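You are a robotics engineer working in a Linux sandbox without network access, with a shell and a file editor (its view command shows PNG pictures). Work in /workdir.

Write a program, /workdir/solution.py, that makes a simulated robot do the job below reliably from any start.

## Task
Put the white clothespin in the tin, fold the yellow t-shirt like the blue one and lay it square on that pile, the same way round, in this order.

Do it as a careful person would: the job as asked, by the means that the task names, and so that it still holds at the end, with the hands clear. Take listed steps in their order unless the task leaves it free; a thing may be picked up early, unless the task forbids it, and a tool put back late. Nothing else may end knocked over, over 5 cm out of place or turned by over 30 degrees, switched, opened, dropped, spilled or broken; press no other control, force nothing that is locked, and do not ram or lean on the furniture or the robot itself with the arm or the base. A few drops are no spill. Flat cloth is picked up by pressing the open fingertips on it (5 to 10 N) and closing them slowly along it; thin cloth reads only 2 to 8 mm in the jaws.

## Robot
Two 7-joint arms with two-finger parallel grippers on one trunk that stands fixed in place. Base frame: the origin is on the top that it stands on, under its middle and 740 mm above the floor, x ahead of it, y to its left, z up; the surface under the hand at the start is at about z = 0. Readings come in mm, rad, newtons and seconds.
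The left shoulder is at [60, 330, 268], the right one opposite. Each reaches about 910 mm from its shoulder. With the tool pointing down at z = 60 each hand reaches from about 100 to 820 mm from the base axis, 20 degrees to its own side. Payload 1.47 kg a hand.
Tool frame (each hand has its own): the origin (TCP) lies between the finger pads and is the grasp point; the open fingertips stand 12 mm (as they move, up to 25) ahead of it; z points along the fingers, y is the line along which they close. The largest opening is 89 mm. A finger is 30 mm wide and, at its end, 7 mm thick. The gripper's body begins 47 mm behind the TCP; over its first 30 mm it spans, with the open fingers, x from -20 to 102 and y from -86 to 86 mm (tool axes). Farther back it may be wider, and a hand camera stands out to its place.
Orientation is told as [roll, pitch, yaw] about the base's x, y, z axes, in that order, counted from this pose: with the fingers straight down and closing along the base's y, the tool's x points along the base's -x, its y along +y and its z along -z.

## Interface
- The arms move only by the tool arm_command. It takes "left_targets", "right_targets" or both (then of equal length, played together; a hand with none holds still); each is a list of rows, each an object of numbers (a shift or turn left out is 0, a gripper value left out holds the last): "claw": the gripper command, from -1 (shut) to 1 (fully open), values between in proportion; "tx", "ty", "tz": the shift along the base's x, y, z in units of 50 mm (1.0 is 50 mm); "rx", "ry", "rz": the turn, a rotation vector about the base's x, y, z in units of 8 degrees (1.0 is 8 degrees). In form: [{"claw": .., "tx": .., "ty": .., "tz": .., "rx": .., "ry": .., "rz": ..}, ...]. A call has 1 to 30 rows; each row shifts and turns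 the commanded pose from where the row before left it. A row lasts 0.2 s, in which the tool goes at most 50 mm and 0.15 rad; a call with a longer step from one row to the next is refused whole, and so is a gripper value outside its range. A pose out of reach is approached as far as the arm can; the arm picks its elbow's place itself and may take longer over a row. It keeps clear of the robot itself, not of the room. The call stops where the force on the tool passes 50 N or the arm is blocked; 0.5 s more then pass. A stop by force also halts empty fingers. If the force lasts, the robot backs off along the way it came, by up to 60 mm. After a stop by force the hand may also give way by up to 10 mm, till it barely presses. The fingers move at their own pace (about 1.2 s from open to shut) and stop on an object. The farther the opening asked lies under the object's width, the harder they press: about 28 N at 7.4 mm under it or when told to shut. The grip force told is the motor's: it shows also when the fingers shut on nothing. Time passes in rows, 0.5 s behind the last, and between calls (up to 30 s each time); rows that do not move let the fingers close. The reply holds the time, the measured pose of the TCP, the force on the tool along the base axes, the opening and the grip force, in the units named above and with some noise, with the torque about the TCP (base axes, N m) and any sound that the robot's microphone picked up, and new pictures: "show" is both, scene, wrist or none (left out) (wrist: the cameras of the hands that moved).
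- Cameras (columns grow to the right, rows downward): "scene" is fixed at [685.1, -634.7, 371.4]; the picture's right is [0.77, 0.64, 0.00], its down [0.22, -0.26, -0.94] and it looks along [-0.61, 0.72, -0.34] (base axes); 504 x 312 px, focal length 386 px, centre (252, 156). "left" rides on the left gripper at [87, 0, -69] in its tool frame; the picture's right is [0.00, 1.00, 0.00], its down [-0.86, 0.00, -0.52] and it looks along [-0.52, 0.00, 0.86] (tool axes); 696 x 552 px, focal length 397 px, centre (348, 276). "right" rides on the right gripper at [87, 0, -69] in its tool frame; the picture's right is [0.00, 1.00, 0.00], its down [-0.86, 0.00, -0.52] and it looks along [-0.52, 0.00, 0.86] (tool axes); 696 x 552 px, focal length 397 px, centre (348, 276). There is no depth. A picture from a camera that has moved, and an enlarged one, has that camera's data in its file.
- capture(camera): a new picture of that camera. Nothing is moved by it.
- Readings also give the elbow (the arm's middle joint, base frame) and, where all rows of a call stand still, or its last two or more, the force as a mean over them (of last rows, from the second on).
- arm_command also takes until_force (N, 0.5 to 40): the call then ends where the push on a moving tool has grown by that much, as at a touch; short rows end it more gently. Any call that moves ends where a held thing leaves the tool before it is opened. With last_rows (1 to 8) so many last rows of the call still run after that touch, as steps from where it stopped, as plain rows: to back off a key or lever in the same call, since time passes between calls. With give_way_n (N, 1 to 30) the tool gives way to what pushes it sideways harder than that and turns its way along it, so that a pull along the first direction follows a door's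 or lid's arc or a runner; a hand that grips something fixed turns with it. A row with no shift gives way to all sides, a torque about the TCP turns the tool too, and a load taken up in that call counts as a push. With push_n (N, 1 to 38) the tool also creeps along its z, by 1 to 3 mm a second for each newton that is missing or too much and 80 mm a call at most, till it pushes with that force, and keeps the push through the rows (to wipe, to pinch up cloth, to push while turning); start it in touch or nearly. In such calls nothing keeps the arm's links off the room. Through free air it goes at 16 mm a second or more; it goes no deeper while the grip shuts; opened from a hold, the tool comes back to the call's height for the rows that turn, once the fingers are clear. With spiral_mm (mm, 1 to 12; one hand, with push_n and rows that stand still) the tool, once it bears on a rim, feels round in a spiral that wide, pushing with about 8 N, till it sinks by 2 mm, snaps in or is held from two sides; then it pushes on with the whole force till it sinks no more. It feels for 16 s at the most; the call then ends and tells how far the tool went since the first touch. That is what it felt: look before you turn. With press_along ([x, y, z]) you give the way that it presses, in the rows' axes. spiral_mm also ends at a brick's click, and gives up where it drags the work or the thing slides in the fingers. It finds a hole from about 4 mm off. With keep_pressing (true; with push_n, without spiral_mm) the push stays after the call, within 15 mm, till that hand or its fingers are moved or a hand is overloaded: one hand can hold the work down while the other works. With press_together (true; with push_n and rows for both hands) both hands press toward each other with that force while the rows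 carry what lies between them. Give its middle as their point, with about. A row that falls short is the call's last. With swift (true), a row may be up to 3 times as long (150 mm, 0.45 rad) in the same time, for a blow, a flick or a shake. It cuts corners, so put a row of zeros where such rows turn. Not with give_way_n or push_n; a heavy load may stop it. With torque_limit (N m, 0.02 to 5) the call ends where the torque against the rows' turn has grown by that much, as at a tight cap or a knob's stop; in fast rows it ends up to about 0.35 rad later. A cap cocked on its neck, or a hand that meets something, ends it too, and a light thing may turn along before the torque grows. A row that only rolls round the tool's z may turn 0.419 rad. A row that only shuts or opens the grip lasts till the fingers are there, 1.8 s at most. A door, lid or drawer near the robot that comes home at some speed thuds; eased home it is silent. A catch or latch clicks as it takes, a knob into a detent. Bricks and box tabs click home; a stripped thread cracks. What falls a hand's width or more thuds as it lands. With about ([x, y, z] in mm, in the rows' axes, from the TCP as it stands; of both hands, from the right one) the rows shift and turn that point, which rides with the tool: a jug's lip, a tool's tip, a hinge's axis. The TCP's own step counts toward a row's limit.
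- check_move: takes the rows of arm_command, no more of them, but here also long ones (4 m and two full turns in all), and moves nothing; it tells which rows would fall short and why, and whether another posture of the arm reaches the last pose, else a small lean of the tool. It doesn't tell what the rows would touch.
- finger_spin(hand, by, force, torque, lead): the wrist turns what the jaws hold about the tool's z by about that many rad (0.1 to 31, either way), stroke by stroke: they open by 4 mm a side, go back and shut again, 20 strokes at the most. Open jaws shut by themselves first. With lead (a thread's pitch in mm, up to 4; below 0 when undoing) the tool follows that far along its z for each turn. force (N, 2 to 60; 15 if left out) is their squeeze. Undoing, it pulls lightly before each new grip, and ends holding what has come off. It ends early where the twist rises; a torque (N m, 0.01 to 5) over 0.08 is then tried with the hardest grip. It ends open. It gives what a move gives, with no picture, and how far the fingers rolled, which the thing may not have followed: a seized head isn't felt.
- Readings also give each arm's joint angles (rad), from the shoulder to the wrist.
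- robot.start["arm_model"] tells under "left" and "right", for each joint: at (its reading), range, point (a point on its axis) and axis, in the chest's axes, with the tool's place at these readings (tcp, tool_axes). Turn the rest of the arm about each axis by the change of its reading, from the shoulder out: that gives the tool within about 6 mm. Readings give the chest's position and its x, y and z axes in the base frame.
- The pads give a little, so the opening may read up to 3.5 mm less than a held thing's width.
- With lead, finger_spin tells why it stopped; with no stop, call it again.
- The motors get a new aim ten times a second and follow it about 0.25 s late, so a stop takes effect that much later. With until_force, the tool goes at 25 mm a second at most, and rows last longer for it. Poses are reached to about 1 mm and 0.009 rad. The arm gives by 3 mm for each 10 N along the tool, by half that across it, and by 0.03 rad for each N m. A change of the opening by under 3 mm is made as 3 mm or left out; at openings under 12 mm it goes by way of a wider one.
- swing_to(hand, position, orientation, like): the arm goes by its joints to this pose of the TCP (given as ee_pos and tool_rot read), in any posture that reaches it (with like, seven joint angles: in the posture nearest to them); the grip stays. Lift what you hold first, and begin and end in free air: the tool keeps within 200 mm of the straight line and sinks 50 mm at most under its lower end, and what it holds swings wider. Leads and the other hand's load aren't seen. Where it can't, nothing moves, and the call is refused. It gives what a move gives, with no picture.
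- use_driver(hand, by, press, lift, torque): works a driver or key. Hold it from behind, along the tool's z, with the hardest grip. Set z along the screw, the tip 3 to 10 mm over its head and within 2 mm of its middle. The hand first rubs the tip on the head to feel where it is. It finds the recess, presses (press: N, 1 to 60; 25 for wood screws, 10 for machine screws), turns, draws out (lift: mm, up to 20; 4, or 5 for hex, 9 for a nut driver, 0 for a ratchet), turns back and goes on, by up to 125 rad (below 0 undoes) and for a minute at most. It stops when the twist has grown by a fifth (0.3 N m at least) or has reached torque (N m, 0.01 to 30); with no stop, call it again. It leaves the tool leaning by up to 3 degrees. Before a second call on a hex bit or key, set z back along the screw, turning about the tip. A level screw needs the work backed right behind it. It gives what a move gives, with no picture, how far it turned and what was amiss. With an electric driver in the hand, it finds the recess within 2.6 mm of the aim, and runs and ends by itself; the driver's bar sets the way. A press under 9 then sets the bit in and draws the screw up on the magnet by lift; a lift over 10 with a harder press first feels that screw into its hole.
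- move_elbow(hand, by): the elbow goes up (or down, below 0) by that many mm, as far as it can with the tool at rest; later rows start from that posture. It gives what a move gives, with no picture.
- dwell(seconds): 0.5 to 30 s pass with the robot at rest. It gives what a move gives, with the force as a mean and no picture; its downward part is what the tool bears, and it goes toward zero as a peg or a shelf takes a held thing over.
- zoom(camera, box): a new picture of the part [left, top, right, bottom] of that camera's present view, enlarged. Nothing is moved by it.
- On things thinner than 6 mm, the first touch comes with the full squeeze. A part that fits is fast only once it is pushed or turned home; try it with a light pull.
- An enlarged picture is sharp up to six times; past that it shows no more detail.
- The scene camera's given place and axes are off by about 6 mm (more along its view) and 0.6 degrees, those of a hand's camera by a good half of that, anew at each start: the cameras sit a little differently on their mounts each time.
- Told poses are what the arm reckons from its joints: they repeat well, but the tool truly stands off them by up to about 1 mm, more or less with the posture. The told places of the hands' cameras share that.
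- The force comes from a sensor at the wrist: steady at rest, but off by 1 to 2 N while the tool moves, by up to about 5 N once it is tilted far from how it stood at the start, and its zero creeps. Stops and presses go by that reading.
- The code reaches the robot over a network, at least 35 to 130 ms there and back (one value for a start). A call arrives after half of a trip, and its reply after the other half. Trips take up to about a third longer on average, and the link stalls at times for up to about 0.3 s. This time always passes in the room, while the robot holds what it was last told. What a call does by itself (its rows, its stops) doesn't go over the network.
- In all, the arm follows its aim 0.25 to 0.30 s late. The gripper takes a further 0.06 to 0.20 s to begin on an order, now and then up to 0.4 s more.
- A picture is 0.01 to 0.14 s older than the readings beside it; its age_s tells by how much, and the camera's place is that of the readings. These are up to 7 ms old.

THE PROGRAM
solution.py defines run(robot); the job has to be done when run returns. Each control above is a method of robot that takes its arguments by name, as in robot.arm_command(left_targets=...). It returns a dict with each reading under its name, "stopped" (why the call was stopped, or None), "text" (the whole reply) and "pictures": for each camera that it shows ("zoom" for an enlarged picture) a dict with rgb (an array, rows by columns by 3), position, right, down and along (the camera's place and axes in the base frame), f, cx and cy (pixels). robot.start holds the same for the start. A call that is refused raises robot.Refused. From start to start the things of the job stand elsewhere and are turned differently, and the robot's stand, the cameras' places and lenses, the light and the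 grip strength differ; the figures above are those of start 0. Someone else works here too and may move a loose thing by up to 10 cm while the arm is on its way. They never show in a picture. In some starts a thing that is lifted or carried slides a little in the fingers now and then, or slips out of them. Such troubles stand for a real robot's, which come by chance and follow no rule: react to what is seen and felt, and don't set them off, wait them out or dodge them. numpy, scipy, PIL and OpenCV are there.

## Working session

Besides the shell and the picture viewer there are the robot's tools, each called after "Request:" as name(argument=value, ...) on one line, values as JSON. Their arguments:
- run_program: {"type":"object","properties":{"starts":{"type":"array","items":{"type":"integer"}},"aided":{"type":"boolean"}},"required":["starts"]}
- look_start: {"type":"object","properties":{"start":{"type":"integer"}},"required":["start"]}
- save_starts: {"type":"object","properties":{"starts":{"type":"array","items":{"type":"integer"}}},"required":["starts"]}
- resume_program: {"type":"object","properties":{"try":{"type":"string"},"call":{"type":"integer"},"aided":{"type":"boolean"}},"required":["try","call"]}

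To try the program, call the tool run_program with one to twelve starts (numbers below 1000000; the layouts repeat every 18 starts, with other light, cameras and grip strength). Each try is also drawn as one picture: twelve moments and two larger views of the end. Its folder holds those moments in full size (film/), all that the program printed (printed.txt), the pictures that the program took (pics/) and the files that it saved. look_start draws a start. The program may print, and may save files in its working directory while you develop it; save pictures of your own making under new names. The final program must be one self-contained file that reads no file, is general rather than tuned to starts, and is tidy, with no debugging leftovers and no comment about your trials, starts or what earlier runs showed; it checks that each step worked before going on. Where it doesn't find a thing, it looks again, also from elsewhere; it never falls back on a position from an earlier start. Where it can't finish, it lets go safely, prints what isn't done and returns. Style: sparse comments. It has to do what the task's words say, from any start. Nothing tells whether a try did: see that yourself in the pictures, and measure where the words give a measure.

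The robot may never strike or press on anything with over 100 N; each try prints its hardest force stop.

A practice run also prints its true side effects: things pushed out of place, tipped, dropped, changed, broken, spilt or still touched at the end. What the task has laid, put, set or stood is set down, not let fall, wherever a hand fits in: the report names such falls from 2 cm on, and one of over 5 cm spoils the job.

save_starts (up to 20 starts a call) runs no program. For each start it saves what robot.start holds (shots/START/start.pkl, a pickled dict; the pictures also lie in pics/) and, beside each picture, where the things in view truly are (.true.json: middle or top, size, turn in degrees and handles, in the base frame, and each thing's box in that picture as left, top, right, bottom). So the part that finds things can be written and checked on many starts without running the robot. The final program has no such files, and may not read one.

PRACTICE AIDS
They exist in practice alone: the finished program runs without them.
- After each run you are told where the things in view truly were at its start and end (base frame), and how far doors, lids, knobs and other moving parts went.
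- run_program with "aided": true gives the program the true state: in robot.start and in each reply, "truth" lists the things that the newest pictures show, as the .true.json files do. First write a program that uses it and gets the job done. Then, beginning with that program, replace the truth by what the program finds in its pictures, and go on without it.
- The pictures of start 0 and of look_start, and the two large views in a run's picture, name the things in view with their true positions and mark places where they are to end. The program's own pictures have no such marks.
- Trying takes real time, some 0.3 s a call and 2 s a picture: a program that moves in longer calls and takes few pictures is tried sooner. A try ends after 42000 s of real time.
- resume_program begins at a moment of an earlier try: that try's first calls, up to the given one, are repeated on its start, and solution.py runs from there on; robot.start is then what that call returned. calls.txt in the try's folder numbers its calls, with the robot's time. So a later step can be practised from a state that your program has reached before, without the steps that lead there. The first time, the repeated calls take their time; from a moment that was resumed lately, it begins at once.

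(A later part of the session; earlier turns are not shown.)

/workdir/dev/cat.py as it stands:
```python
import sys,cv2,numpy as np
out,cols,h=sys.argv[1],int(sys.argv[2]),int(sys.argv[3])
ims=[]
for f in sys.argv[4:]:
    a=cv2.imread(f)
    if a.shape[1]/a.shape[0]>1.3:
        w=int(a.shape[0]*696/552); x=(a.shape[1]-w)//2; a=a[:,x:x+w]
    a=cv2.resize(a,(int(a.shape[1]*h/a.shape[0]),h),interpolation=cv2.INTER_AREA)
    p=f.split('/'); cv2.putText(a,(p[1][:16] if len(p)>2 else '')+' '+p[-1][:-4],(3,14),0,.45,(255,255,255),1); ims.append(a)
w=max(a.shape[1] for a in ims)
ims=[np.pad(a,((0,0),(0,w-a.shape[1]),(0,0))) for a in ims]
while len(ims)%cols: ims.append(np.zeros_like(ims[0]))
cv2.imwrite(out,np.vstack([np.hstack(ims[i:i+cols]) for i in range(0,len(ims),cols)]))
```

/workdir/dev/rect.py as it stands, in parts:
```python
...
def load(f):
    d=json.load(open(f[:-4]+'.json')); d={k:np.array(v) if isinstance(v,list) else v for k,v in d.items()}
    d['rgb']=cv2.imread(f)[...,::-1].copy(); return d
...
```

View /workdir/out/a.png

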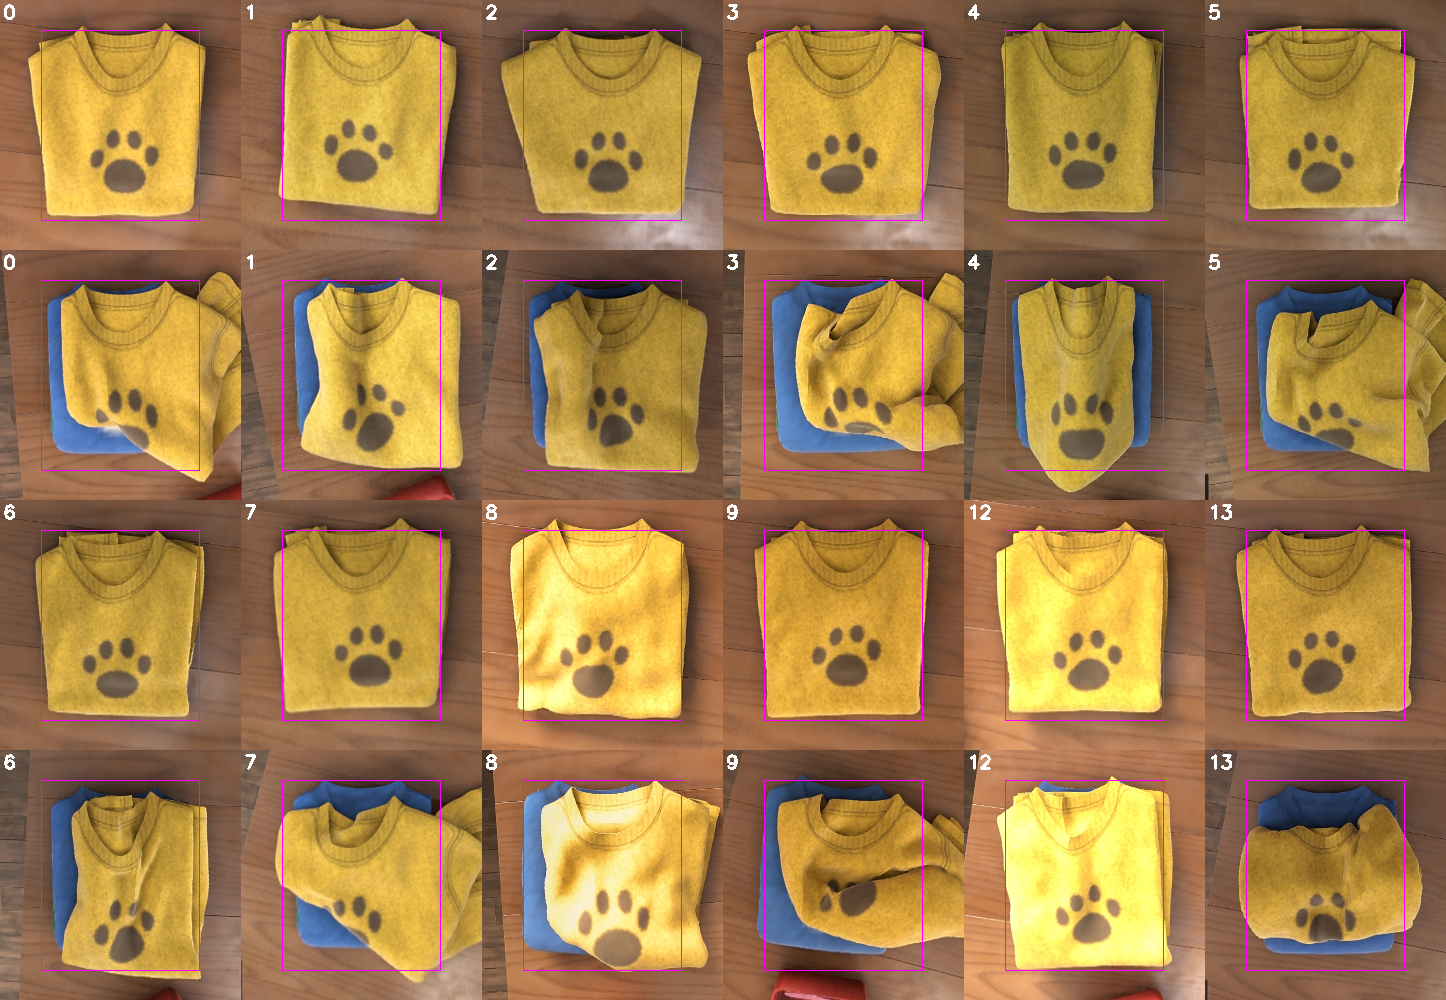

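```bash
cd /workdir; python3 dev/cat.py out/a.png 4 300 $(ls runs/006_start12/pics/*.png | tail -10) $(ls runs/006_start1/pics/*_scene.png | tail -3|head -2); tail -14 runs/006_start12/log.txt | cut -c1-110 | head -12; tail -2 runs/006_start12/log.txt; grep -n '' runs/006_start12/calls.txt | tail -22 | cut -d: -f2 | tr '\n' ';'
```

```text
top t=54.4 wall=3230  l p=[357.4  52.4  35.9] f=[ 1.9 -0.3  4.8] w=8.0 g=24.8 r p=[375.1 -90.7  36.6] f=[1.8 1
open t=56.5 wall=3368  l p=[357.7  52.2  36.9] f=[-0.1  0.2  0.3] w=31.8 g=0.1 r p=[375.1 -90.5  37.5] f=[0.2 
off t=58.5 wall=3439  l p=[321.8  47.8  82.2] f=[0.3 0.1 0. ] w=31.8 g=0.0 r p=[339.3 -97.1  83.9] f=[0.4 0.2 
   Y {'centre': [430, -3, 11], 'corners': [[341, -100, 18], [542, -85, 6], [525, 97, 5], [324, 72, 24]], 'top_
[330.86976941 -24.34072858]
over t=64.9 wall=3483  l p=[429.1  61.2  37.1] f=[0.1 0.5 0.6] w=55.6 g=0.2 r p=[ 255.  -233.8  260.1] f=[0.6 
push t=66.1 wall=3547  l p=[429.8  59.4  30.4] f=[-1.2  0.1  5.7] w=56.3 g=1.6 r p=[ 255.  -233.9  260.1] f=[0
shut t=69.4 wall=3769  l p=[431.2  58.2  33.1] f=[ 0.  -0.6  9.5] w=11.9 g=23.8 r p=[ 255.  -233.8  260.1] f=[
lifted t=71.3 wall=3918  l p=[424.5  79.2 119.7] f=[ 0.2  0.5 -0.7] w=11.2 g=22.5 r p=[ 255.  -233.9  260. ] f
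edge t=74.1 wall=4129  l p=[515.8 224.  124.9] f=[ 0.2 -0.2 -0.4] w=11.2 g=22.5 r p=[ 255.  -233.8  260. ] f=[
laid t=76.6 wall=4298  l p=[497.3 353.3  84.9] f=[ 0.2 -0.4  0.2] w=11.5 g=23.1 r p=[ 255.  -233.9  260.1] f=[
open t=78.5 wall=4389  l p=[497.  352.9  85.2] f=[0.4 0.4 0. ] w=72.1 g=0.0 r p=[ 255.  -233.9  260.1] f=[0.1 
   Y {'centre': [502, 296, 53], 'corners': [[433, 187, 67], [615, 207, 36], [559, 416, 45], [392, 361, 62]], 'top_z': 78, 'own_corners': [[601, 349, 52], [618, 269, 48], [526, 320, 51], [546, 280, 47]], 'lies_open': 0.28, 'neck': [599, 326, 49]}
{'name': 'folded blue t-shirt', 'centre': [509.0, 299.0, 31.0], 'size': [189.0, 229.0, 21.0], 'yaw': -82.0, 'tilt': 0, 'foot_top_z': [21.0, 42.0]}
27 62.4 s capture;28 62.4 s capture;29 63.9 s arm_command;30 64.9 s arm_command;31 66.1 s arm_command;32 69.4 s arm_command;33 69.5 s capture;34 71.3 s arm_command;35 71.3 s capture;36 71.4 s capture;37 71.5 s capture;38 74.1 s arm_command;39 74.1 s capture;40 74.2 s capture;41 76.6 s arm_command;42 76.7 s capture;43 76.7 s capture;44 78.5 s arm_command;45 79.7 s arm_command;46 81.3 s arm_command;47 81.3 s capture;48 81.4 s capture;
```

View /workdir/out/a.png

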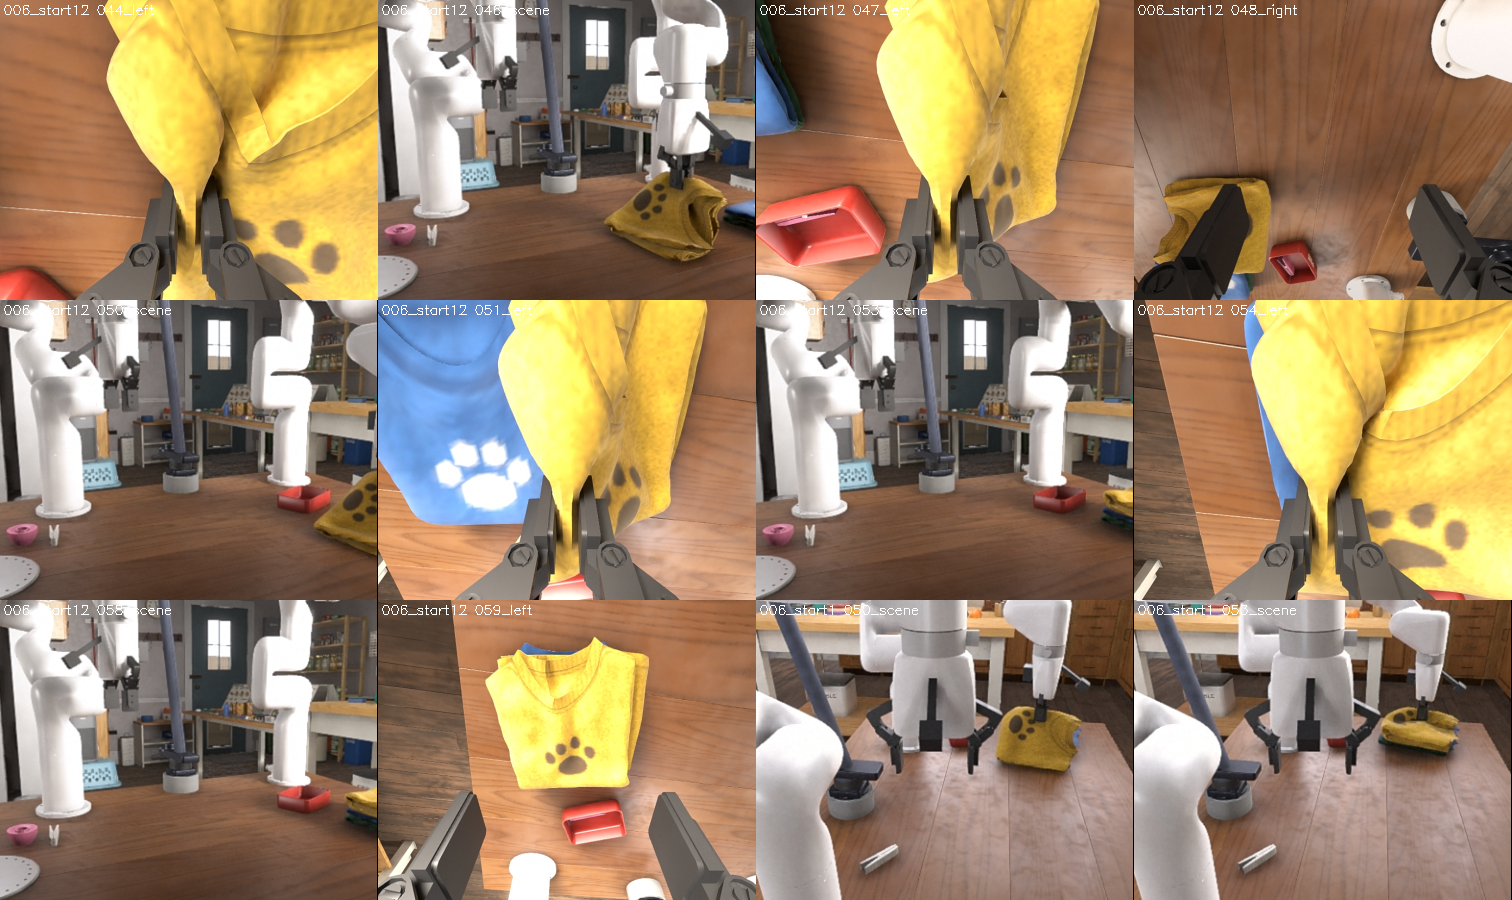

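```bash
cd /workdir; cat > dev/col.py <<'E'
import pickle,numpy as np,cv2,json
def proj(p,P):
    d=np.array(P,float)-p['position']; z=d@p['along']; return int(p['cx']+p['f']*(d@p['right'])/z),int(p['cy']+p['f']*(d@p['down'])/z)
H={'yellow':[],'wood':[],'blue':[]}
for n in range(18):
    s=pickle.load(open(f'shots/{n}/start.pkl','rb'))
    for c in ('left','right'):
        p=s['pictures'][c]; T={t['name']:t for t in json.load(open(f'shots/{n}/pics/000_{c}.true.json'))['things']}
        y=np.array(T['yellow t-shirt']['centre']); rgb=cv2.GaussianBlur(p['rgb'],(0,0),1.2).astype('f4')/255; hsv=cv2.cvtColor(rgb,cv2.COLOR_RGB2HSV)
        pts={'yellow':[y+[a,b,0] for a in(-80,-20,20,130) for b in(-120,-80,90,120)],'wood':[y+[a,b,0] for a,b in((225,0),(220,-100),(200,150),(-40,-195),(-60,190),(180,-250))],'blue':[]}
        if 'folded blue t-shirt' in T: pts['blue']=[np.array(T['folded blue t-shirt']['centre'])+[a,b,10] for a,b in((30,50),(30,-50),(60,0))]
        for k,v in pts.items():
            for q in v:
                u,w=proj(p,q)
                if 0<=u<696 and 0<=w<340: H[k].append(hsv[w,u])
for k,v in H.items(): print(k,len(v),np.round(np.percentile(v,[0,2,50,98,100],axis=0).T,2).tolist())
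E
python3 dev/col.py; cat runs/006_start4/calls.txt | tr '\n' ';' | sed 's/arm_command/A/g; s/capture/c/g'; grep -A2 'off t' runs/006_start4/log.txt | tail -3
```

```text
yellow 415 [[36.32, 38.22, 42.99, 46.82, 53.17], [0.53, 0.6, 0.69, 0.75, 0.77], [0.54, 0.6, 0.8, 0.99, 1.0]]
wood 113 [[16.74, 20.7, 23.77, 26.2, 27.35], [0.16, 0.27, 0.51, 0.63, 0.67], [0.31, 0.34, 0.5, 0.73, 0.87]]
blue 50 [[213.0, 213.56, 216.76, 219.52, 219.76], [0.46, 0.47, 0.55, 0.6, 0.61], [0.48, 0.48, 0.62, 0.96, 0.96]]
1 5.7 s A;2 7.1 s A;3 8.3 s A;4 11.1 s A;5 15.1 s A;6 16.3 s A;7 17.7 s A;8 19.3 s A;9 19.3 s c;10 21.6 s A;11 22.8 s A;12 29.8 s A;13 33.0 s A;14 34.4 s A;15 35.6 s A;16 37.2 s A;17 37.3 s c;18 40.3 s A;19 41.5 s A;20 42.9 s A;21 45.9 s A;22 50.7 s A;23 53.6 s A;24 55.0 s A;25 58.2 s A;26 58.3 s c;27 58.3 s c;28 59.8 s A;29 60.8 s A;30 62.0 s A;31 63.2 s A;32 67.0 s A;33 67.0 s c;34 69.5 s A;35 69.5 s c;36 69.6 s c;37 69.7 s c;38 74.5 s A;39 74.6 s c;40 74.6 s c;41 77.5 s A;42 78.7 s A;43 80.1 s A;44 80.2 s c;45 80.2 s c;off t=55.0 wall=3483  l p=[329.4  37.6  83.5] f=[ 0.1 -0.3  0. ] w=32.5 g=0.1 r p=[343.1 -86.6  82.8] f=[-0.2 -0.1  0.3] w=32.5 g=0.1
   Y {'centre': [454, -9, 12], 'corners': [[362, -104, 17], [559, -96, 5], [543, 99, 7], [343, 67, 15]], 'top_z': 34, 'own_corners': [[560, 48, 9], [555, -37, 16], [504, -49, 10], [498, -6, 7]], 'lies_open': 0.27, 'neck': [560, 3, 6]}
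[351.76008006 -22.17998987]
```

```bash
cd /workdir; ls; ls dev runs; cat dev/lib.py; cat dev/e4.py
```

```text
dev
out
pics
runs
shots
solution.py
start0
dev:
cat.py
col.py
e1.py
e2.py
e3.py
e4.py
lib.py
montage.py
rect.py
v6.py

runs:
002_start2
003_start9
004_start3
004_start7
004_start9
005_start13
005_start16
005_start2
005_start3
005_start4
005_start8
005_start9
006_start0
006_start1
006_start12
006_start13
006_start2
006_start3
006_start4
006_start5
006_start6
006_start7
006_start8
006_start9
import math, time, os
T0 = time.time()


def log(*a):
    with open("log.txt", "a") as f:
        print(*a, file=f)

import numpy as np
import cv2
from scipy.spatial.transform import Rotation as Rot

DOWN = np.diag([-1.0, 1.0, -1.0])
HANDS = ("left", "right")
OPENING = 89.0


def unit(v):
    v = np.asarray(v, float)
    return v / max(np.linalg.norm(v), 1e-9)


def rotvec(v):
    return Rot.from_rotvec(np.asarray(v, float)).as_matrix()


def tool(heading=0.0):
    return rotvec([0, 0, heading + math.pi]) @ DOWN


def claw(width):
    return float(np.clip(2 * width / OPENING - 1, -1, 1))


def at(xy, z):
    return np.array([xy[0], xy[1], z], float)


def tcp(tip, R):
    return tip - 25 * R[:, 2]


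def stretch_of(hand, p, R):
    d = p - 247 * R[:, 2] - np.array([60, 330 if hand == "left" else -330, 268])
    along = d @ R[:, 2]
    return math.hypot(along, np.linalg.norm(d - along * R[:, 2]) - 76)


def lean(hand, tip, R, axis):
    best = None
    for a in sorted(np.radians(np.arange(-44, 45, 2)), key=abs):
        S = rotvec(axis * a) @ R
        d = stretch_of(hand, tcp(tip, S), S)
        if d < 620:
            return S
        if best is None or d < best[0]:
            best = d, S
    return best[1]


class Bot:
    def __init__(self, robot):
        self.robot = robot
        self.state = robot.start

    def note(self, reply):
        if "left_ee_pos" in reply:
            self.state = reply
        return reply

    def pos(self, hand):
        return np.array(self.state[hand + "_ee_pos"], float)

    def rot(self, hand):
        return Rot.from_euler("xyz", self.state[hand + "_tool_rot"]).as_matrix() @ DOWN

    def width(self, hand):
        return float(self.state[hand + "_grip_width"])

    def force(self, hand):
        return np.array(self.state[hand + "_contact_force"], float)

    def joints(self, hand):
        return np.array(self.state[hand + "_joint angles"], float)

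    def rows(self, hand, poses):
        p, R = self.pos(hand), self.rot(hand)
        out = []
        for q, S, *w in poses:
            d = (q - p) / 50
            r = Rot.from_matrix(S @ R.T).as_rotvec() / math.radians(8)
            row = dict(zip(("tx", "ty", "tz", "rx", "ry", "rz"), map(float, (*d, *r))))
            if w and w[0] is not None:
                row["claw"] = claw(w[0])
            out.append(row)
            p, R = q, S
        return out

    def play(self, paths, **options):
        rows = {h: self.rows(h, p) for h, p in paths.items()}
        count = len(next(iter(rows.values())))
        for i in range(0, count, 30):
            reply = self.note(self.robot.arm_command(
                **{h + "_targets": r[i:i + 30] for h, r in rows.items()}, **options))
            if reply["stopped"]:
                break
        return reply

    def trace(self, ways, step=45.0, turn=0.14):
        last = {h: (self.pos(h), self.rot(h)) for h in ways}
        paths = {h: [] for h in ways}
        for k in range(len(next(iter(ways.values())))):
            n, spin = 1, {}
            for h, way in ways.items():
                p, R = last[h]
                S = R if way[k][1] is None else way[k][1]
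                spin[h] = Rot.from_matrix(S @ R.T).as_rotvec()
                n = max(n, math.ceil(np.linalg.norm(way[k][0] - p) / step), math.ceil(np.linalg.norm(spin[h]) / turn))
            for h, way in ways.items():
                p, R = last[h]
                w = way[k][2] if len(way[k]) > 2 else None
                for i in range(1, n + 1):
                    paths[h].append((p + (way[k][0] - p) * i / n, rotvec(spin[h] * i / n) @ R, w))
                last[h] = paths[h][-1][:2]
        return paths

    def go(self, ways, step=45.0, **options):
        return self.play(self.trace(ways, step), **options)

    def grip(self, widths, **options):
        return self.note(self.robot.arm_command(
            **{h + "_targets": [{"claw": claw(w)}] for h, w in widths.items()}, **options))

    def look(self, camera):
        return self.note(self.robot.capture(camera=camera))["pictures"][camera]

    def brief(self, tag=""):
        s = self.state
        log(tag, "t=%.1f" % s["t"], "wall=%.0f" % (time.time() - T0), (s["stopped"] or "")[:70], *["%s p=%s f=%s w=%.1f g=%.1f" % (h[0], np.round(self.pos(h), 1), self.force(h), self.width(h), s[h + "_grip_force"]) for h in HANDS])

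    def jbrief(self):
        log("   q", self.joints("left"), self.joints("right"), "elb", self.state["left_elbow"], self.state["right_elbow"])
def yellow(b):
    T = [t for t in b.state.get('truth', []) if 'yellow' in t['name']]
    if T:
        t = T[0]; log('   Y', {k: (np.array(v).astype(int).tolist() if k not in ('name', 'lies_open') else v) for k, v in t.items() if k != 'name'})
        return t

def pinch(b, spots, R, w0, z=30, force=7):
    b.go({h: [(at(p, z + 45), R[h], w0), (at(p, z), R[h], w0)] for h, p in spots.items()}); b.brief('over')
    for k in range(5):
        b.note(b.robot.arm_command(**{h + '_targets': [{}] * 3 for h in spots}, push_n=force)); b.brief('push')
        if min(b.force(h)[2] for h in spots) > 3:
            break
    b.note(b.robot.arm_command(**{h + '_targets': [{'claw': claw(w)} for w in np.linspace(w0, 0, 4)[1:]] for h in spots}, push_n=force))
    b.brief('shut')

def fold_under(b, spots, R, inward, H, top, end, stretch, zend=8, pause=False, toe=0., wo=26):
    hs = list(spots)
    e = {hs[0]: unit(spots[hs[0]] - spots[hs[1]]), hs[1]: unit(spots[hs[1]] - spots[hs[0]])}
    def pose(h, s, z, w=0, st=stretch, t=0.):
        tip = at(spots[h] + inward * s + e[h] * st / 2, z)
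        S = rotvec(np.cross(at(e[h], 0), [0, 0, 1]) * -t) @ R[h]
        S = lean(h, tip, S, at(e[h], 0))
        return (tcp(tip, S), S, w)
    b.go({h: [pose(h, 0, 15, 0, 0), pose(h, top * .5, H * .55, t=toe), pose(h, top, H, t=toe)] for h in hs} if pause else
         {h: [pose(h, 0, 15, 0, 0), pose(h, top * .5, H * .55, t=toe), pose(h, top, H, t=toe), pose(h, (top + end) / 2, (H + zend) / 2, t=toe), pose(h, end, zend)] for h in hs}, step=32); b.brief('top')
    if pause:
        b.look('scene')
        b.go({h: [pose(h, end, zend)] for h in hs}, step=25); b.brief('down')
    b.grip({h: wo for h in hs}); b.brief('open')
    b.go({h: [pose(h, end - 20, zend + 8, wo), pose(h, end - 35, zend + 50, wo)] for h in hs}, step=25); b.brief('off')

def run(robot):
    n = int(os.getcwd().split('start')[-1].split('_')[0])
    P = dict(w0=32, Vn=90, Vf=92, hv=66, hw=50, toe=0., kind='side', td=28, tw=40, lift=100, roll=0., hf=7)
    P.update({9: {}, 3: dict(lift=75, Vn=82, hw=60), 2: dict(lift=130, tw=56, td=36, Vn=82, hw=40), 13: dict(kind='cv', tw=50, hw=70, hv=62),
              4: dict(kind='cu', tw=80, Vn=86, Vf=86, hv=60), 8: dict(roll=.7, toe=.15), 0: dict(td=20, tw=40, roll=.7, Vn=82, hv=58, lift=85),
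              1: dict(td=45, tw=70, lift=110, toe=.25, hw=60), 5: dict(td=22, tw=30, hf=10, Vn=78, Vf=95, hv=64, lift=90),
              6: dict(td=36, tw=56, roll=.7, lift=110, Vn=84, Vf=84, hv=56, hw=60), 7: dict(kind='sidev', td=26, tw=44, lift=100, hf=10), 12: dict(td=14, tw=56, lift=100, Vn=82, hv=70, hw=80)}[n])
    log(P)
    b = Bot(robot)
    T = yellow(b)
    pile = [t for t in robot.start['truth'] if 'blue t' in t['name']][0]
    c = np.array(T['own_corners'])[:, :2]
    hem = (c[0] + c[1]) / 2; l = unit(c[0] - c[1]); a = np.array([l[1], -l[0]])
    yaw = math.atan2(a[1], a[0])
    S = lambda u, v: hem + a * u + l * v
    cy = S(220, 0)[1]
    side = -1 if cy > 0 else 1
    shift = min(max(abs(cy) - 16, 20), 115)
    R = {h: tool(yaw) for h in HANDS}
    spots = {'right': S(22, side * P['Vn']), 'left': S(408, side * P['Vf'])}
    ways = {}
    for h in HANDS:
        s = np.sign(b.joints(h)[6]) * (1 if h == 'left' else -1)
        p = b.pos(h); q = at(spots[h], 200)
        ways[h] = [((p + q) / 2, tool(s * math.pi / 2)), (q, R[h])]
    b.go(ways)
    pinch(b, spots, R, P['w0'])
    fold_under(b, spots, R, -side * l, 165, 150 - shift, -shift, 6)
    hem = hem + side * l * (shift + P['w0'] / 2)
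    spots = {'right': S(22, -side * P['Vn']), 'left': S(408, -side * P['Vf'])}
    b.go({h: [(at(spots[h], 200), R[h], 89)] for h in HANDS})
    b.look('left'); yellow(b)
    pinch(b, spots, R, P['w0'])
    fold_under(b, spots, R, side * l, 145, 133, 0, 6)
    hem = hem - side * l * (P['w0'] / 2)
    b.go({'left': [(at(S(390, 0), 260), R['left'], 89)], 'right': [(at(S(80, -150), 260), R['right'], 89)]})
    b.look('left'); yellow(b); log(hem)
    RL = tool(yaw + math.pi / 2)
    R = {'left': RL, 'right': tool(yaw - math.pi / 2)}
    spots = {'left': S(221, P['hv']), 'right': S(221, -P['hv'])}
    b.go({h: [(at(spots[h], 150), R[h], P['hw'])] for h in HANDS}); b.brief('side'); b.jbrief()
    pinch(b, spots, R, P['hw'], 32, P['hf'])
    fold_under(b, spots, R, a, 230 - P['hw'] / 2 + 10, 205, -30, 3, 12, toe=P['toe'], wo=32)
    edge = S(221 - 30 - P['hw'] / 2 + 4, 0)
    b.go({'left': [(at(edge + a * 190, 260), tool(yaw), 89)], 'right': [(at(edge - l * 200 - a * 100, 260), R['right'], 89)]})
    b.look('scene'); b.look('left'); t = yellow(b); log(edge)
    py = math.radians(pile['yaw'] + 90); pa = np.array([math.cos(py), math.sin(py)]); pl = np.array([-pa[1], pa[0]]); pc = np.array(pile['centre'][:2])
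    half = (P['Vn'] + P['Vf']) / 2
    mid = edge + a * 108
    off = math.pi / 2 if P['kind'] in ('cv', 'sidev') else 0
    def pose(xy, z, hd, th=0., w=0):
        Q = rotvec(np.array([math.cos(hd), math.sin(hd), 0]) * -th) @ tool(hd + off)
        Q = lean('left', at(xy, z), Q, np.array([math.cos(hd), math.sin(hd), 0]))
        return (tcp(at(xy, z), Q), Q, w)
    v = half - P['td'] if P['kind'].startswith('side') else 0
    spot = mid + l * v
    b.go({'left': [(at(spot, 120), tool(yaw + off), P['tw'])]})
    pinch(b, {'left': spot}, {'left': tool(yaw + off)}, P['tw'], 37, 9)
    b.look('left')
    if P['kind'].startswith('side'):
        L = P['lift']; th = P['roll']
        end = pc + pl * (v - (P['tw'] / 2 if not off else 0) + 10) - pa * 4
        via = end - pl * 230
        b.go({'left': [pose(spot, 20, yaw), pose(spot + l * 15, L, yaw, th)]}, step=20); b.brief('lifted')
        b.look('scene'); b.look('left'); b.look('right')
        b.go({'left': [pose(via, L, py, th), pose(end - pl * 130, L, py, th)]}, step=25); b.brief('edge')
        b.look('scene'); b.look('left')
        b.go({'left': [pose(end - pl * 50, L, py, th), pose(end, 60, py, 0)]}, step=20); b.brief('laid')
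    else:
        end = pc
        b.go({'left': [pose(spot, 20, yaw), pose(spot, 170, yaw)]}, step=20); b.brief('lifted')
        b.look('scene'); b.look('left'); b.look('right')
        b.go({'left': [pose(end, 170, py), pose(end, 58, py)]}, step=25); b.brief('laid')
    b.look('scene'); b.look('left')
    b.grip({'left': P['tw'] + 16}); b.brief('open')
    b.go({'left': [pose(end, 120, py, 0, P['tw'] + 16)]}, step=20)
    b.go({'left': [(at(pc + pa * 50, 270), tool(py), 89)]})
    b.look('scene'); b.look('left'); yellow(b); log(pile)
```

```bash
cd /workdir; cat dev/rect.py dev/cat.py; ls runs/006_start12 runs/006_start12/pics runs/006_start12/film; cat runs/006_start12/calls.txt | cut -c1-200; cat runs/006_start12/log.txt | cut -c1-420
```

```text
import json,cv2,numpy as np
def load(f):
    d=json.load(open(f[:-4]+'.json')); d={k:np.array(v) if isinstance(v,list) else v for k,v in d.items()}
    d['rgb']=cv2.imread(f)[...,::-1].copy(); return d
def top(p,c,size,z,res=1.0,yaw=0):
    n,m=int(size[0]/res),int(size[1]/res)
    u=(n/2-np.arange(n))*res; v=(m/2-np.arange(m))*res
    U,V=np.meshgrid(u,v,indexing='ij')
    P=np.stack([c[0]+U*np.cos(yaw)-V*np.sin(yaw),c[1]+U*np.sin(yaw)+V*np.cos(yaw),np.full_like(U,z)],-1)-p['position']
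    d=P@p['along']
    return cv2.remap(p['rgb'],(p['cx']+p['f']*(P@p['right'])/d).astype('f4'),(p['cy']+p['f']*(P@p['down'])/d).astype('f4'),cv2.INTER_LINEAR)
import sys,cv2,numpy as np
out,cols,h=sys.argv[1],int(sys.argv[2]),int(sys.argv[3])
ims=[]
for f in sys.argv[4:]:
    a=cv2.imread(f)
    if a.shape[1]/a.shape[0]>1.3:
        w=int(a.shape[0]*696/552); x=(a.shape[1]-w)//2; a=a[:,x:x+w]
    a=cv2.resize(a,(int(a.shape[1]*h/a.shape[0]),h),interpolation=cv2.INTER_AREA)
    p=f.split('/'); cv2.putText(a,(p[1][:16] if len(p)>2 else '')+' '+p[-1][:-4],(3,14),0,.45,(255,255,255),1); ims.append(a)
w=max(a.shape[1] for a in ims)
ims=[np.pad(a,((0,0),(0,w-a.shape[1]),(0,0))) for a in ims]
while len(ims)%cols: ims.append(np.zeros_like(ims[0]))
cv2.imwrite(out,np.vstack([np.hstack(ims[i:i+cols]) for i in range(0,len(ims),cols)]))
runs/006_start12:
calls.txt
film
film.png
log.txt
pics
printed.txt
solution.py

runs/006_start12/film:
00_0s.png
01_11s.png
02_18s.png
03_30s.png
04_36s.png
05_50s.png
06_57s.png
07_62s.png
08_69s.png
09_74s.png
10_77s.png
11_81s.png

runs/006_start12/pics:
000_left.json
000_left.png
000_right.json
000_right.png
000_scene.json
000_scene.png
012_left.json
012_left.png
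023_left.json
023_left.png
037_scene.json
037_scene.png
038_left.json
038_left.png
044_left.json
044_left.png
046_scene.json
046_scene.png
047_left.json
047_left.png
048_right.json
048_right.png
050_scene.json
050_scene.png
051_left.json
051_left.png
053_scene.json
053_scene.png
054_left.json
054_left.png
058_scene.json
058_scene.png
059_left.json
059_left.png
1 5.6 s arm_command
2 7.2 s arm_command
3 8.4 s arm_command
4 11.4 s arm_command
5 15.1 s arm_command
6 16.2 s arm_command
7 17.6 s arm_command
8 20.2 s arm_command
9 20.3 s capture
10 22.5 s arm_command
11 23.7 s arm_command
12 30.3 s arm_command
13 33.5 s arm_command
14 35.9 s arm_command
15 37.1 s arm_command
16 38.7 s arm_command
17 38.7 s capture
18 41.7 s arm_command
19 43.2 s arm_command
20 44.4 s arm_command
21 45.6 s arm_command
22 49.6 s arm_command
23 54.4 s arm_command
24 56.5 s arm_command
25 58.5 s arm_command
26 62.4 s arm_command
27 62.4 s capture
28 62.4 s capture
29 63.9 s arm_command
30 64.9 s arm_command
31 66.1 s arm_command
32 69.4 s arm_command
33 69.5 s capture
34 71.3 s arm_command
35 71.3 s capture
36 71.4 s capture
37 71.5 s capture
38 74.1 s arm_command
39 74.1 s capture
40 74.2 s capture
41 76.6 s arm_command
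42 76.7 s capture
43 76.7 s capture
44 78.5 s arm_command
45 79.7 s arm_command
46 81.3 s arm_command
47 81.3 s capture
48 81.4 s capture
{'w0': 32, 'Vn': 82, 'Vf': 92, 'hv': 70, 'hw': 80, 'toe': 0.0, 'kind': 'side', 'td': 14, 'tw': 56, 'lift': 100, 'roll': 0.0, 'hf': 7}
   Y {'centre': [416, -89, 2], 'corners': [[206, -283, 2], [561, -326, 3], [499, 175, 3], [166, 48, 2]], 'top_z': 8, 'own_corners': [[166, 48, 2], [206, -283, 2], [561, -326, 3], [499, 175, 3]], 'lies_open': 1.0, 'neck': [617, -65, 2]}
over t=7.2 wall=58  l p=[580.2  23.2  30.1] f=[0.4 0.  0. ] w=32.5 g=0.0 r p=[197.9 -33.8  30.4] f=[0.2 0.  0.3] w=31.8 g=0.1
push t=8.4 wall=186  l p=[581.2  22.3  27. ] f=[-1.   0.7  7. ] w=32.9 g=1.0 r p=[198.1 -32.7  27. ] f=[-1.5 -2.2 10.9] w=32.9 g=1.6
shut t=11.4 wall=605  l p=[581.6  21.5  26.8] f=[-0.3  0.2  6.6] w=3.5 g=25.1 r p=[199.1 -32.6  27.2] f=[ 0.  -0.1  7.2] w=3.8 g=21.0
top t=15.1 wall=1082  l p=[573.   98.5  29.1] f=[-0.6 -1.1  3.7] w=3.5 g=24.8 r p=[185.5  39.6  30.8] f=[ 1.3 -0.4  1.7] w=3.8 g=20.4
open t=16.2 wall=1182  l p=[573.7 100.1  29.1] f=[-0.6  0.9  3.3] w=25.2 g=0.1 r p=[185.4  39.5  30.9] f=[0.5 0.3 0.8] w=25.9 g=0.1
off t=17.6 wall=1253  l p=[569.  131.8  81.5] f=[0.1 0.4 0.1] w=25.5 g=0.1 r p=[181.4  74.7  82.5] f=[0.2 0.5 0.1] w=25.9 g=0.0
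   Y {'centre': [410, -34, 5], 'corners': [[197, -196, 4], [551, -238, 2], [583, 110, 8], [168, 45, 16]], 'top_z': 20, 'own_corners': [[180, -13, 11], [197, -196, 4], [551, -238, 2], [518, -41, 1]], 'lies_open': 0.78, 'neck': [605, 22, 2]}
over t=22.5 wall=1319  l p=[590.7 -70.5  31.1] f=[ 0.2  0.2 -0.1] w=32.5 g=0.0 r p=[ 206.8 -105.9   28.9] f=[0.  0.  0.5] w=31.5 g=0.0
push t=23.7 wall=1387  l p=[592.3 -71.7  27.1] f=[-1.4  1.5  7.2] w=32.9 g=0.5 r p=[ 207.9 -104.3   27.3] f=[-0.8 -0.9  6.6] w=32.5 g=1.1
shut t=30.3 wall=1921  l p=[592.9 -72.   27.1] f=[-0.4  1.1  6.5] w=4.5 g=15.0 r p=[ 208.2 -104.    27.4] f=[-0.6  0.1  7. ] w=2.4 g=20.1
top t=33.5 wall=2274  l p=[592.6 -69.3  28.9] f=[-0.1 -0.5  5.1] w=3.8 g=15.2 r p=[ 202.5 -106.8   30.9] f=[0.7 1.  1.7] w=2.4 g=19.9
open t=35.9 wall=2404  l p=[592.1 -69.4  29.1] f=[-0.2 -0.8  2.5] w=25.9 g=0.1 r p=[ 202.2 -107.7   30. ] f=[ 0.4 -0.2  1.7] w=25.2 g=0.1
off t=37.1 wall=2448  l p=[ 598.2 -101.5   80.7] f=[ 0.2  0.3 -0.1] w=25.9 g=0.0 r p=[ 206.6 -141.2   82.6] f=[ 0.1  0.2 -0.3] w=25.5 g=0.1
   Y {'centre': [405, -9, 7], 'corners': [[193, -124, 11], [607, -72, 11], [573, 105, 4], [167, 36, 8]], 'top_z': 25, 'own_corners': [[180, -29, 2], [183, -50, 2], [514, 5, 5], [521, -48, 1]], 'lies_open': 0.51, 'neck': [599, 15, 5]}
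[176.9893117  -42.93655428]
side t=41.7 wall=2469  l p=[389.   52.5 150.2] f=[ 0.1  0.3 -0.4] w=79.4 g=0.1 r p=[406.1 -84.9 149.6] f=[0.3 0.2 0.1] w=80.1 g=0.0
   q [ 0.646 -0.026  0.058  2.311 -0.005  0.859  2.398] [ 0.08  -0.056  0.534  2.335  0.033  0.852  2.042] elb [94.0, 301.0, 562.2] [87.0, -301.0, 563.1]
over t=43.2 wall=2500  l p=[387.7  52.8  32.6] f=[0.1 0.4 0.1] w=79.4 g=0.0 r p=[403.6 -86.5  31.2] f=[ 0.2 -0.2  0. ] w=80.1 g=0.0
push t=44.4 wall=2559  l p=[387.7  52.8  24.5] f=[0.2 0.2 0.7] w=79.4 g=0.0 r p=[403.3 -85.7  23. ] f=[0.  0.  0.6] w=80.1 g=0.1
push t=45.6 wall=2630  l p=[388.8  52.   20.2] f=[-0.5  0.9  4.9] w=80.1 g=2.3 r p=[404.4 -85.5  19.2] f=[-1.  -1.   6.4] w=81.2 g=1.8
shut t=49.6 wall=2903  l p=[390.2  51.5  29.4] f=[ 0.2 -0.2  6.9] w=8.0 g=24.5 r p=[405.6 -84.7  29.2] f=[0.8 0.9 6.3] w=7.7 g=21.7
top t=54.4 wall=3230  l p=[357.4  52.4  35.9] f=[ 1.9 -0.3  4.8] w=8.0 g=24.8 r p=[375.1 -90.7  36.6] f=[1.8 1.  5. ] w=7.3 g=21.7
open t=56.5 wall=3368  l p=[357.7  52.2  36.9] f=[-0.1  0.2  0.3] w=31.8 g=0.1 r p=[375.1 -90.5  37.5] f=[0.2 0.  0.1] w=31.8 g=0.0
off t=58.5 wall=3439  l p=[321.8  47.8  82.2] f=[0.3 0.1 0. ] w=31.8 g=0.0 r p=[339.3 -97.1  83.9] f=[0.4 0.2 0.1] w=31.8 g=0.0
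   Y {'centre': [430, -3, 11], 'corners': [[341, -100, 18], [542, -85, 6], [525, 97, 5], [324, 72, 24]], 'top_z': 32, 'own_corners': [[536, 42, 12], [545, -32, 8], [459, 15, 9], [473, -31, 9]], 'lies_open': 0.28, 'neck': [534, 11, 8]}
[330.86976941 -24.34072858]
over t=64.9 wall=3483  l p=[429.1  61.2  37.1] f=[0.1 0.5 0.6] w=55.6 g=0.2 r p=[ 255.  -233.8  260.1] f=[0.6 0.  0.2] w=88.5 g=0.1
push t=66.1 wall=3547  l p=[429.8  59.4  30.4] f=[-1.2  0.1  5.7] w=56.3 g=1.6 r p=[ 255.  -233.9  260.1] f=[0.4 0.  0.1] w=88.5 g=0.1
shut t=69.4 wall=3769  l p=[431.2  58.2  33.1] f=[ 0.  -0.6  9.5] w=11.9 g=23.8 r p=[ 255.  -233.8  260.1] f=[0.7 0.2 0. ] w=88.5 g=0.2
lifted t=71.3 wall=3918  l p=[424.5  79.2 119.7] f=[ 0.2  0.5 -0.7] w=11.2 g=22.5 r p=[ 255.  -233.9  260. ] f=[ 0.2  0.1 -0.1] w=88.5 g=0.0
edge t=74.1 wall=4129  l p=[515.8 224.  124.9] f=[ 0.2 -0.2 -0.4] w=11.2 g=22.5 r p=[ 255.  -233.8  260. ] f=[ 0.7  0.2 -0.1] w=88.5 g=0.0
laid t=76.6 wall=4298  l p=[497.3 353.3  84.9] f=[ 0.2 -0.4  0.2] w=11.5 g=23.1 r p=[ 255.  -233.9  260.1] f=[ 0.4 -0.1  0.1] w=88.5 g=0.0
open t=78.5 wall=4389  l p=[497.  352.9  85.2] f=[0.4 0.4 0. ] w=72.1 g=0.0 r p=[ 255.  -233.9  260.1] f=[0.1 0.2 0.2] w=88.5 g=0.0
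   Y {'centre': [502, 296, 53], 'corners': [[433, 187, 67], [615, 207, 36], [559, 416, 45], [392, 361, 62]], 'top_z': 78, 'own_corners': [[601, 349, 52], [618, 269, 48], [526, 320, 51], [546, 280, 47]], 'lies_open': 0.28, 'neck': [599, 326, 49]}
{'name': 'folded blue t-shirt', 'centre': [509.0, 299.0, 31.0], 'size': [189.0, 229.0, 21.0], 'yaw': -82.0, 'tilt': 0, 'foot_top_z': [21.0, 42.0]}
```

View /workdir/start0/pics/000_scene.png

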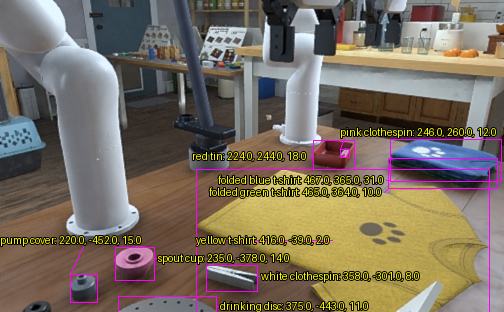

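```bash
cd /workdir; python3 dev/cat.py out/a.png 3 400 runs/006_start12/pics/{038_left,047_left,050_scene,053_scene,058_scene,059_left}.png
```

```text
(no output)
```

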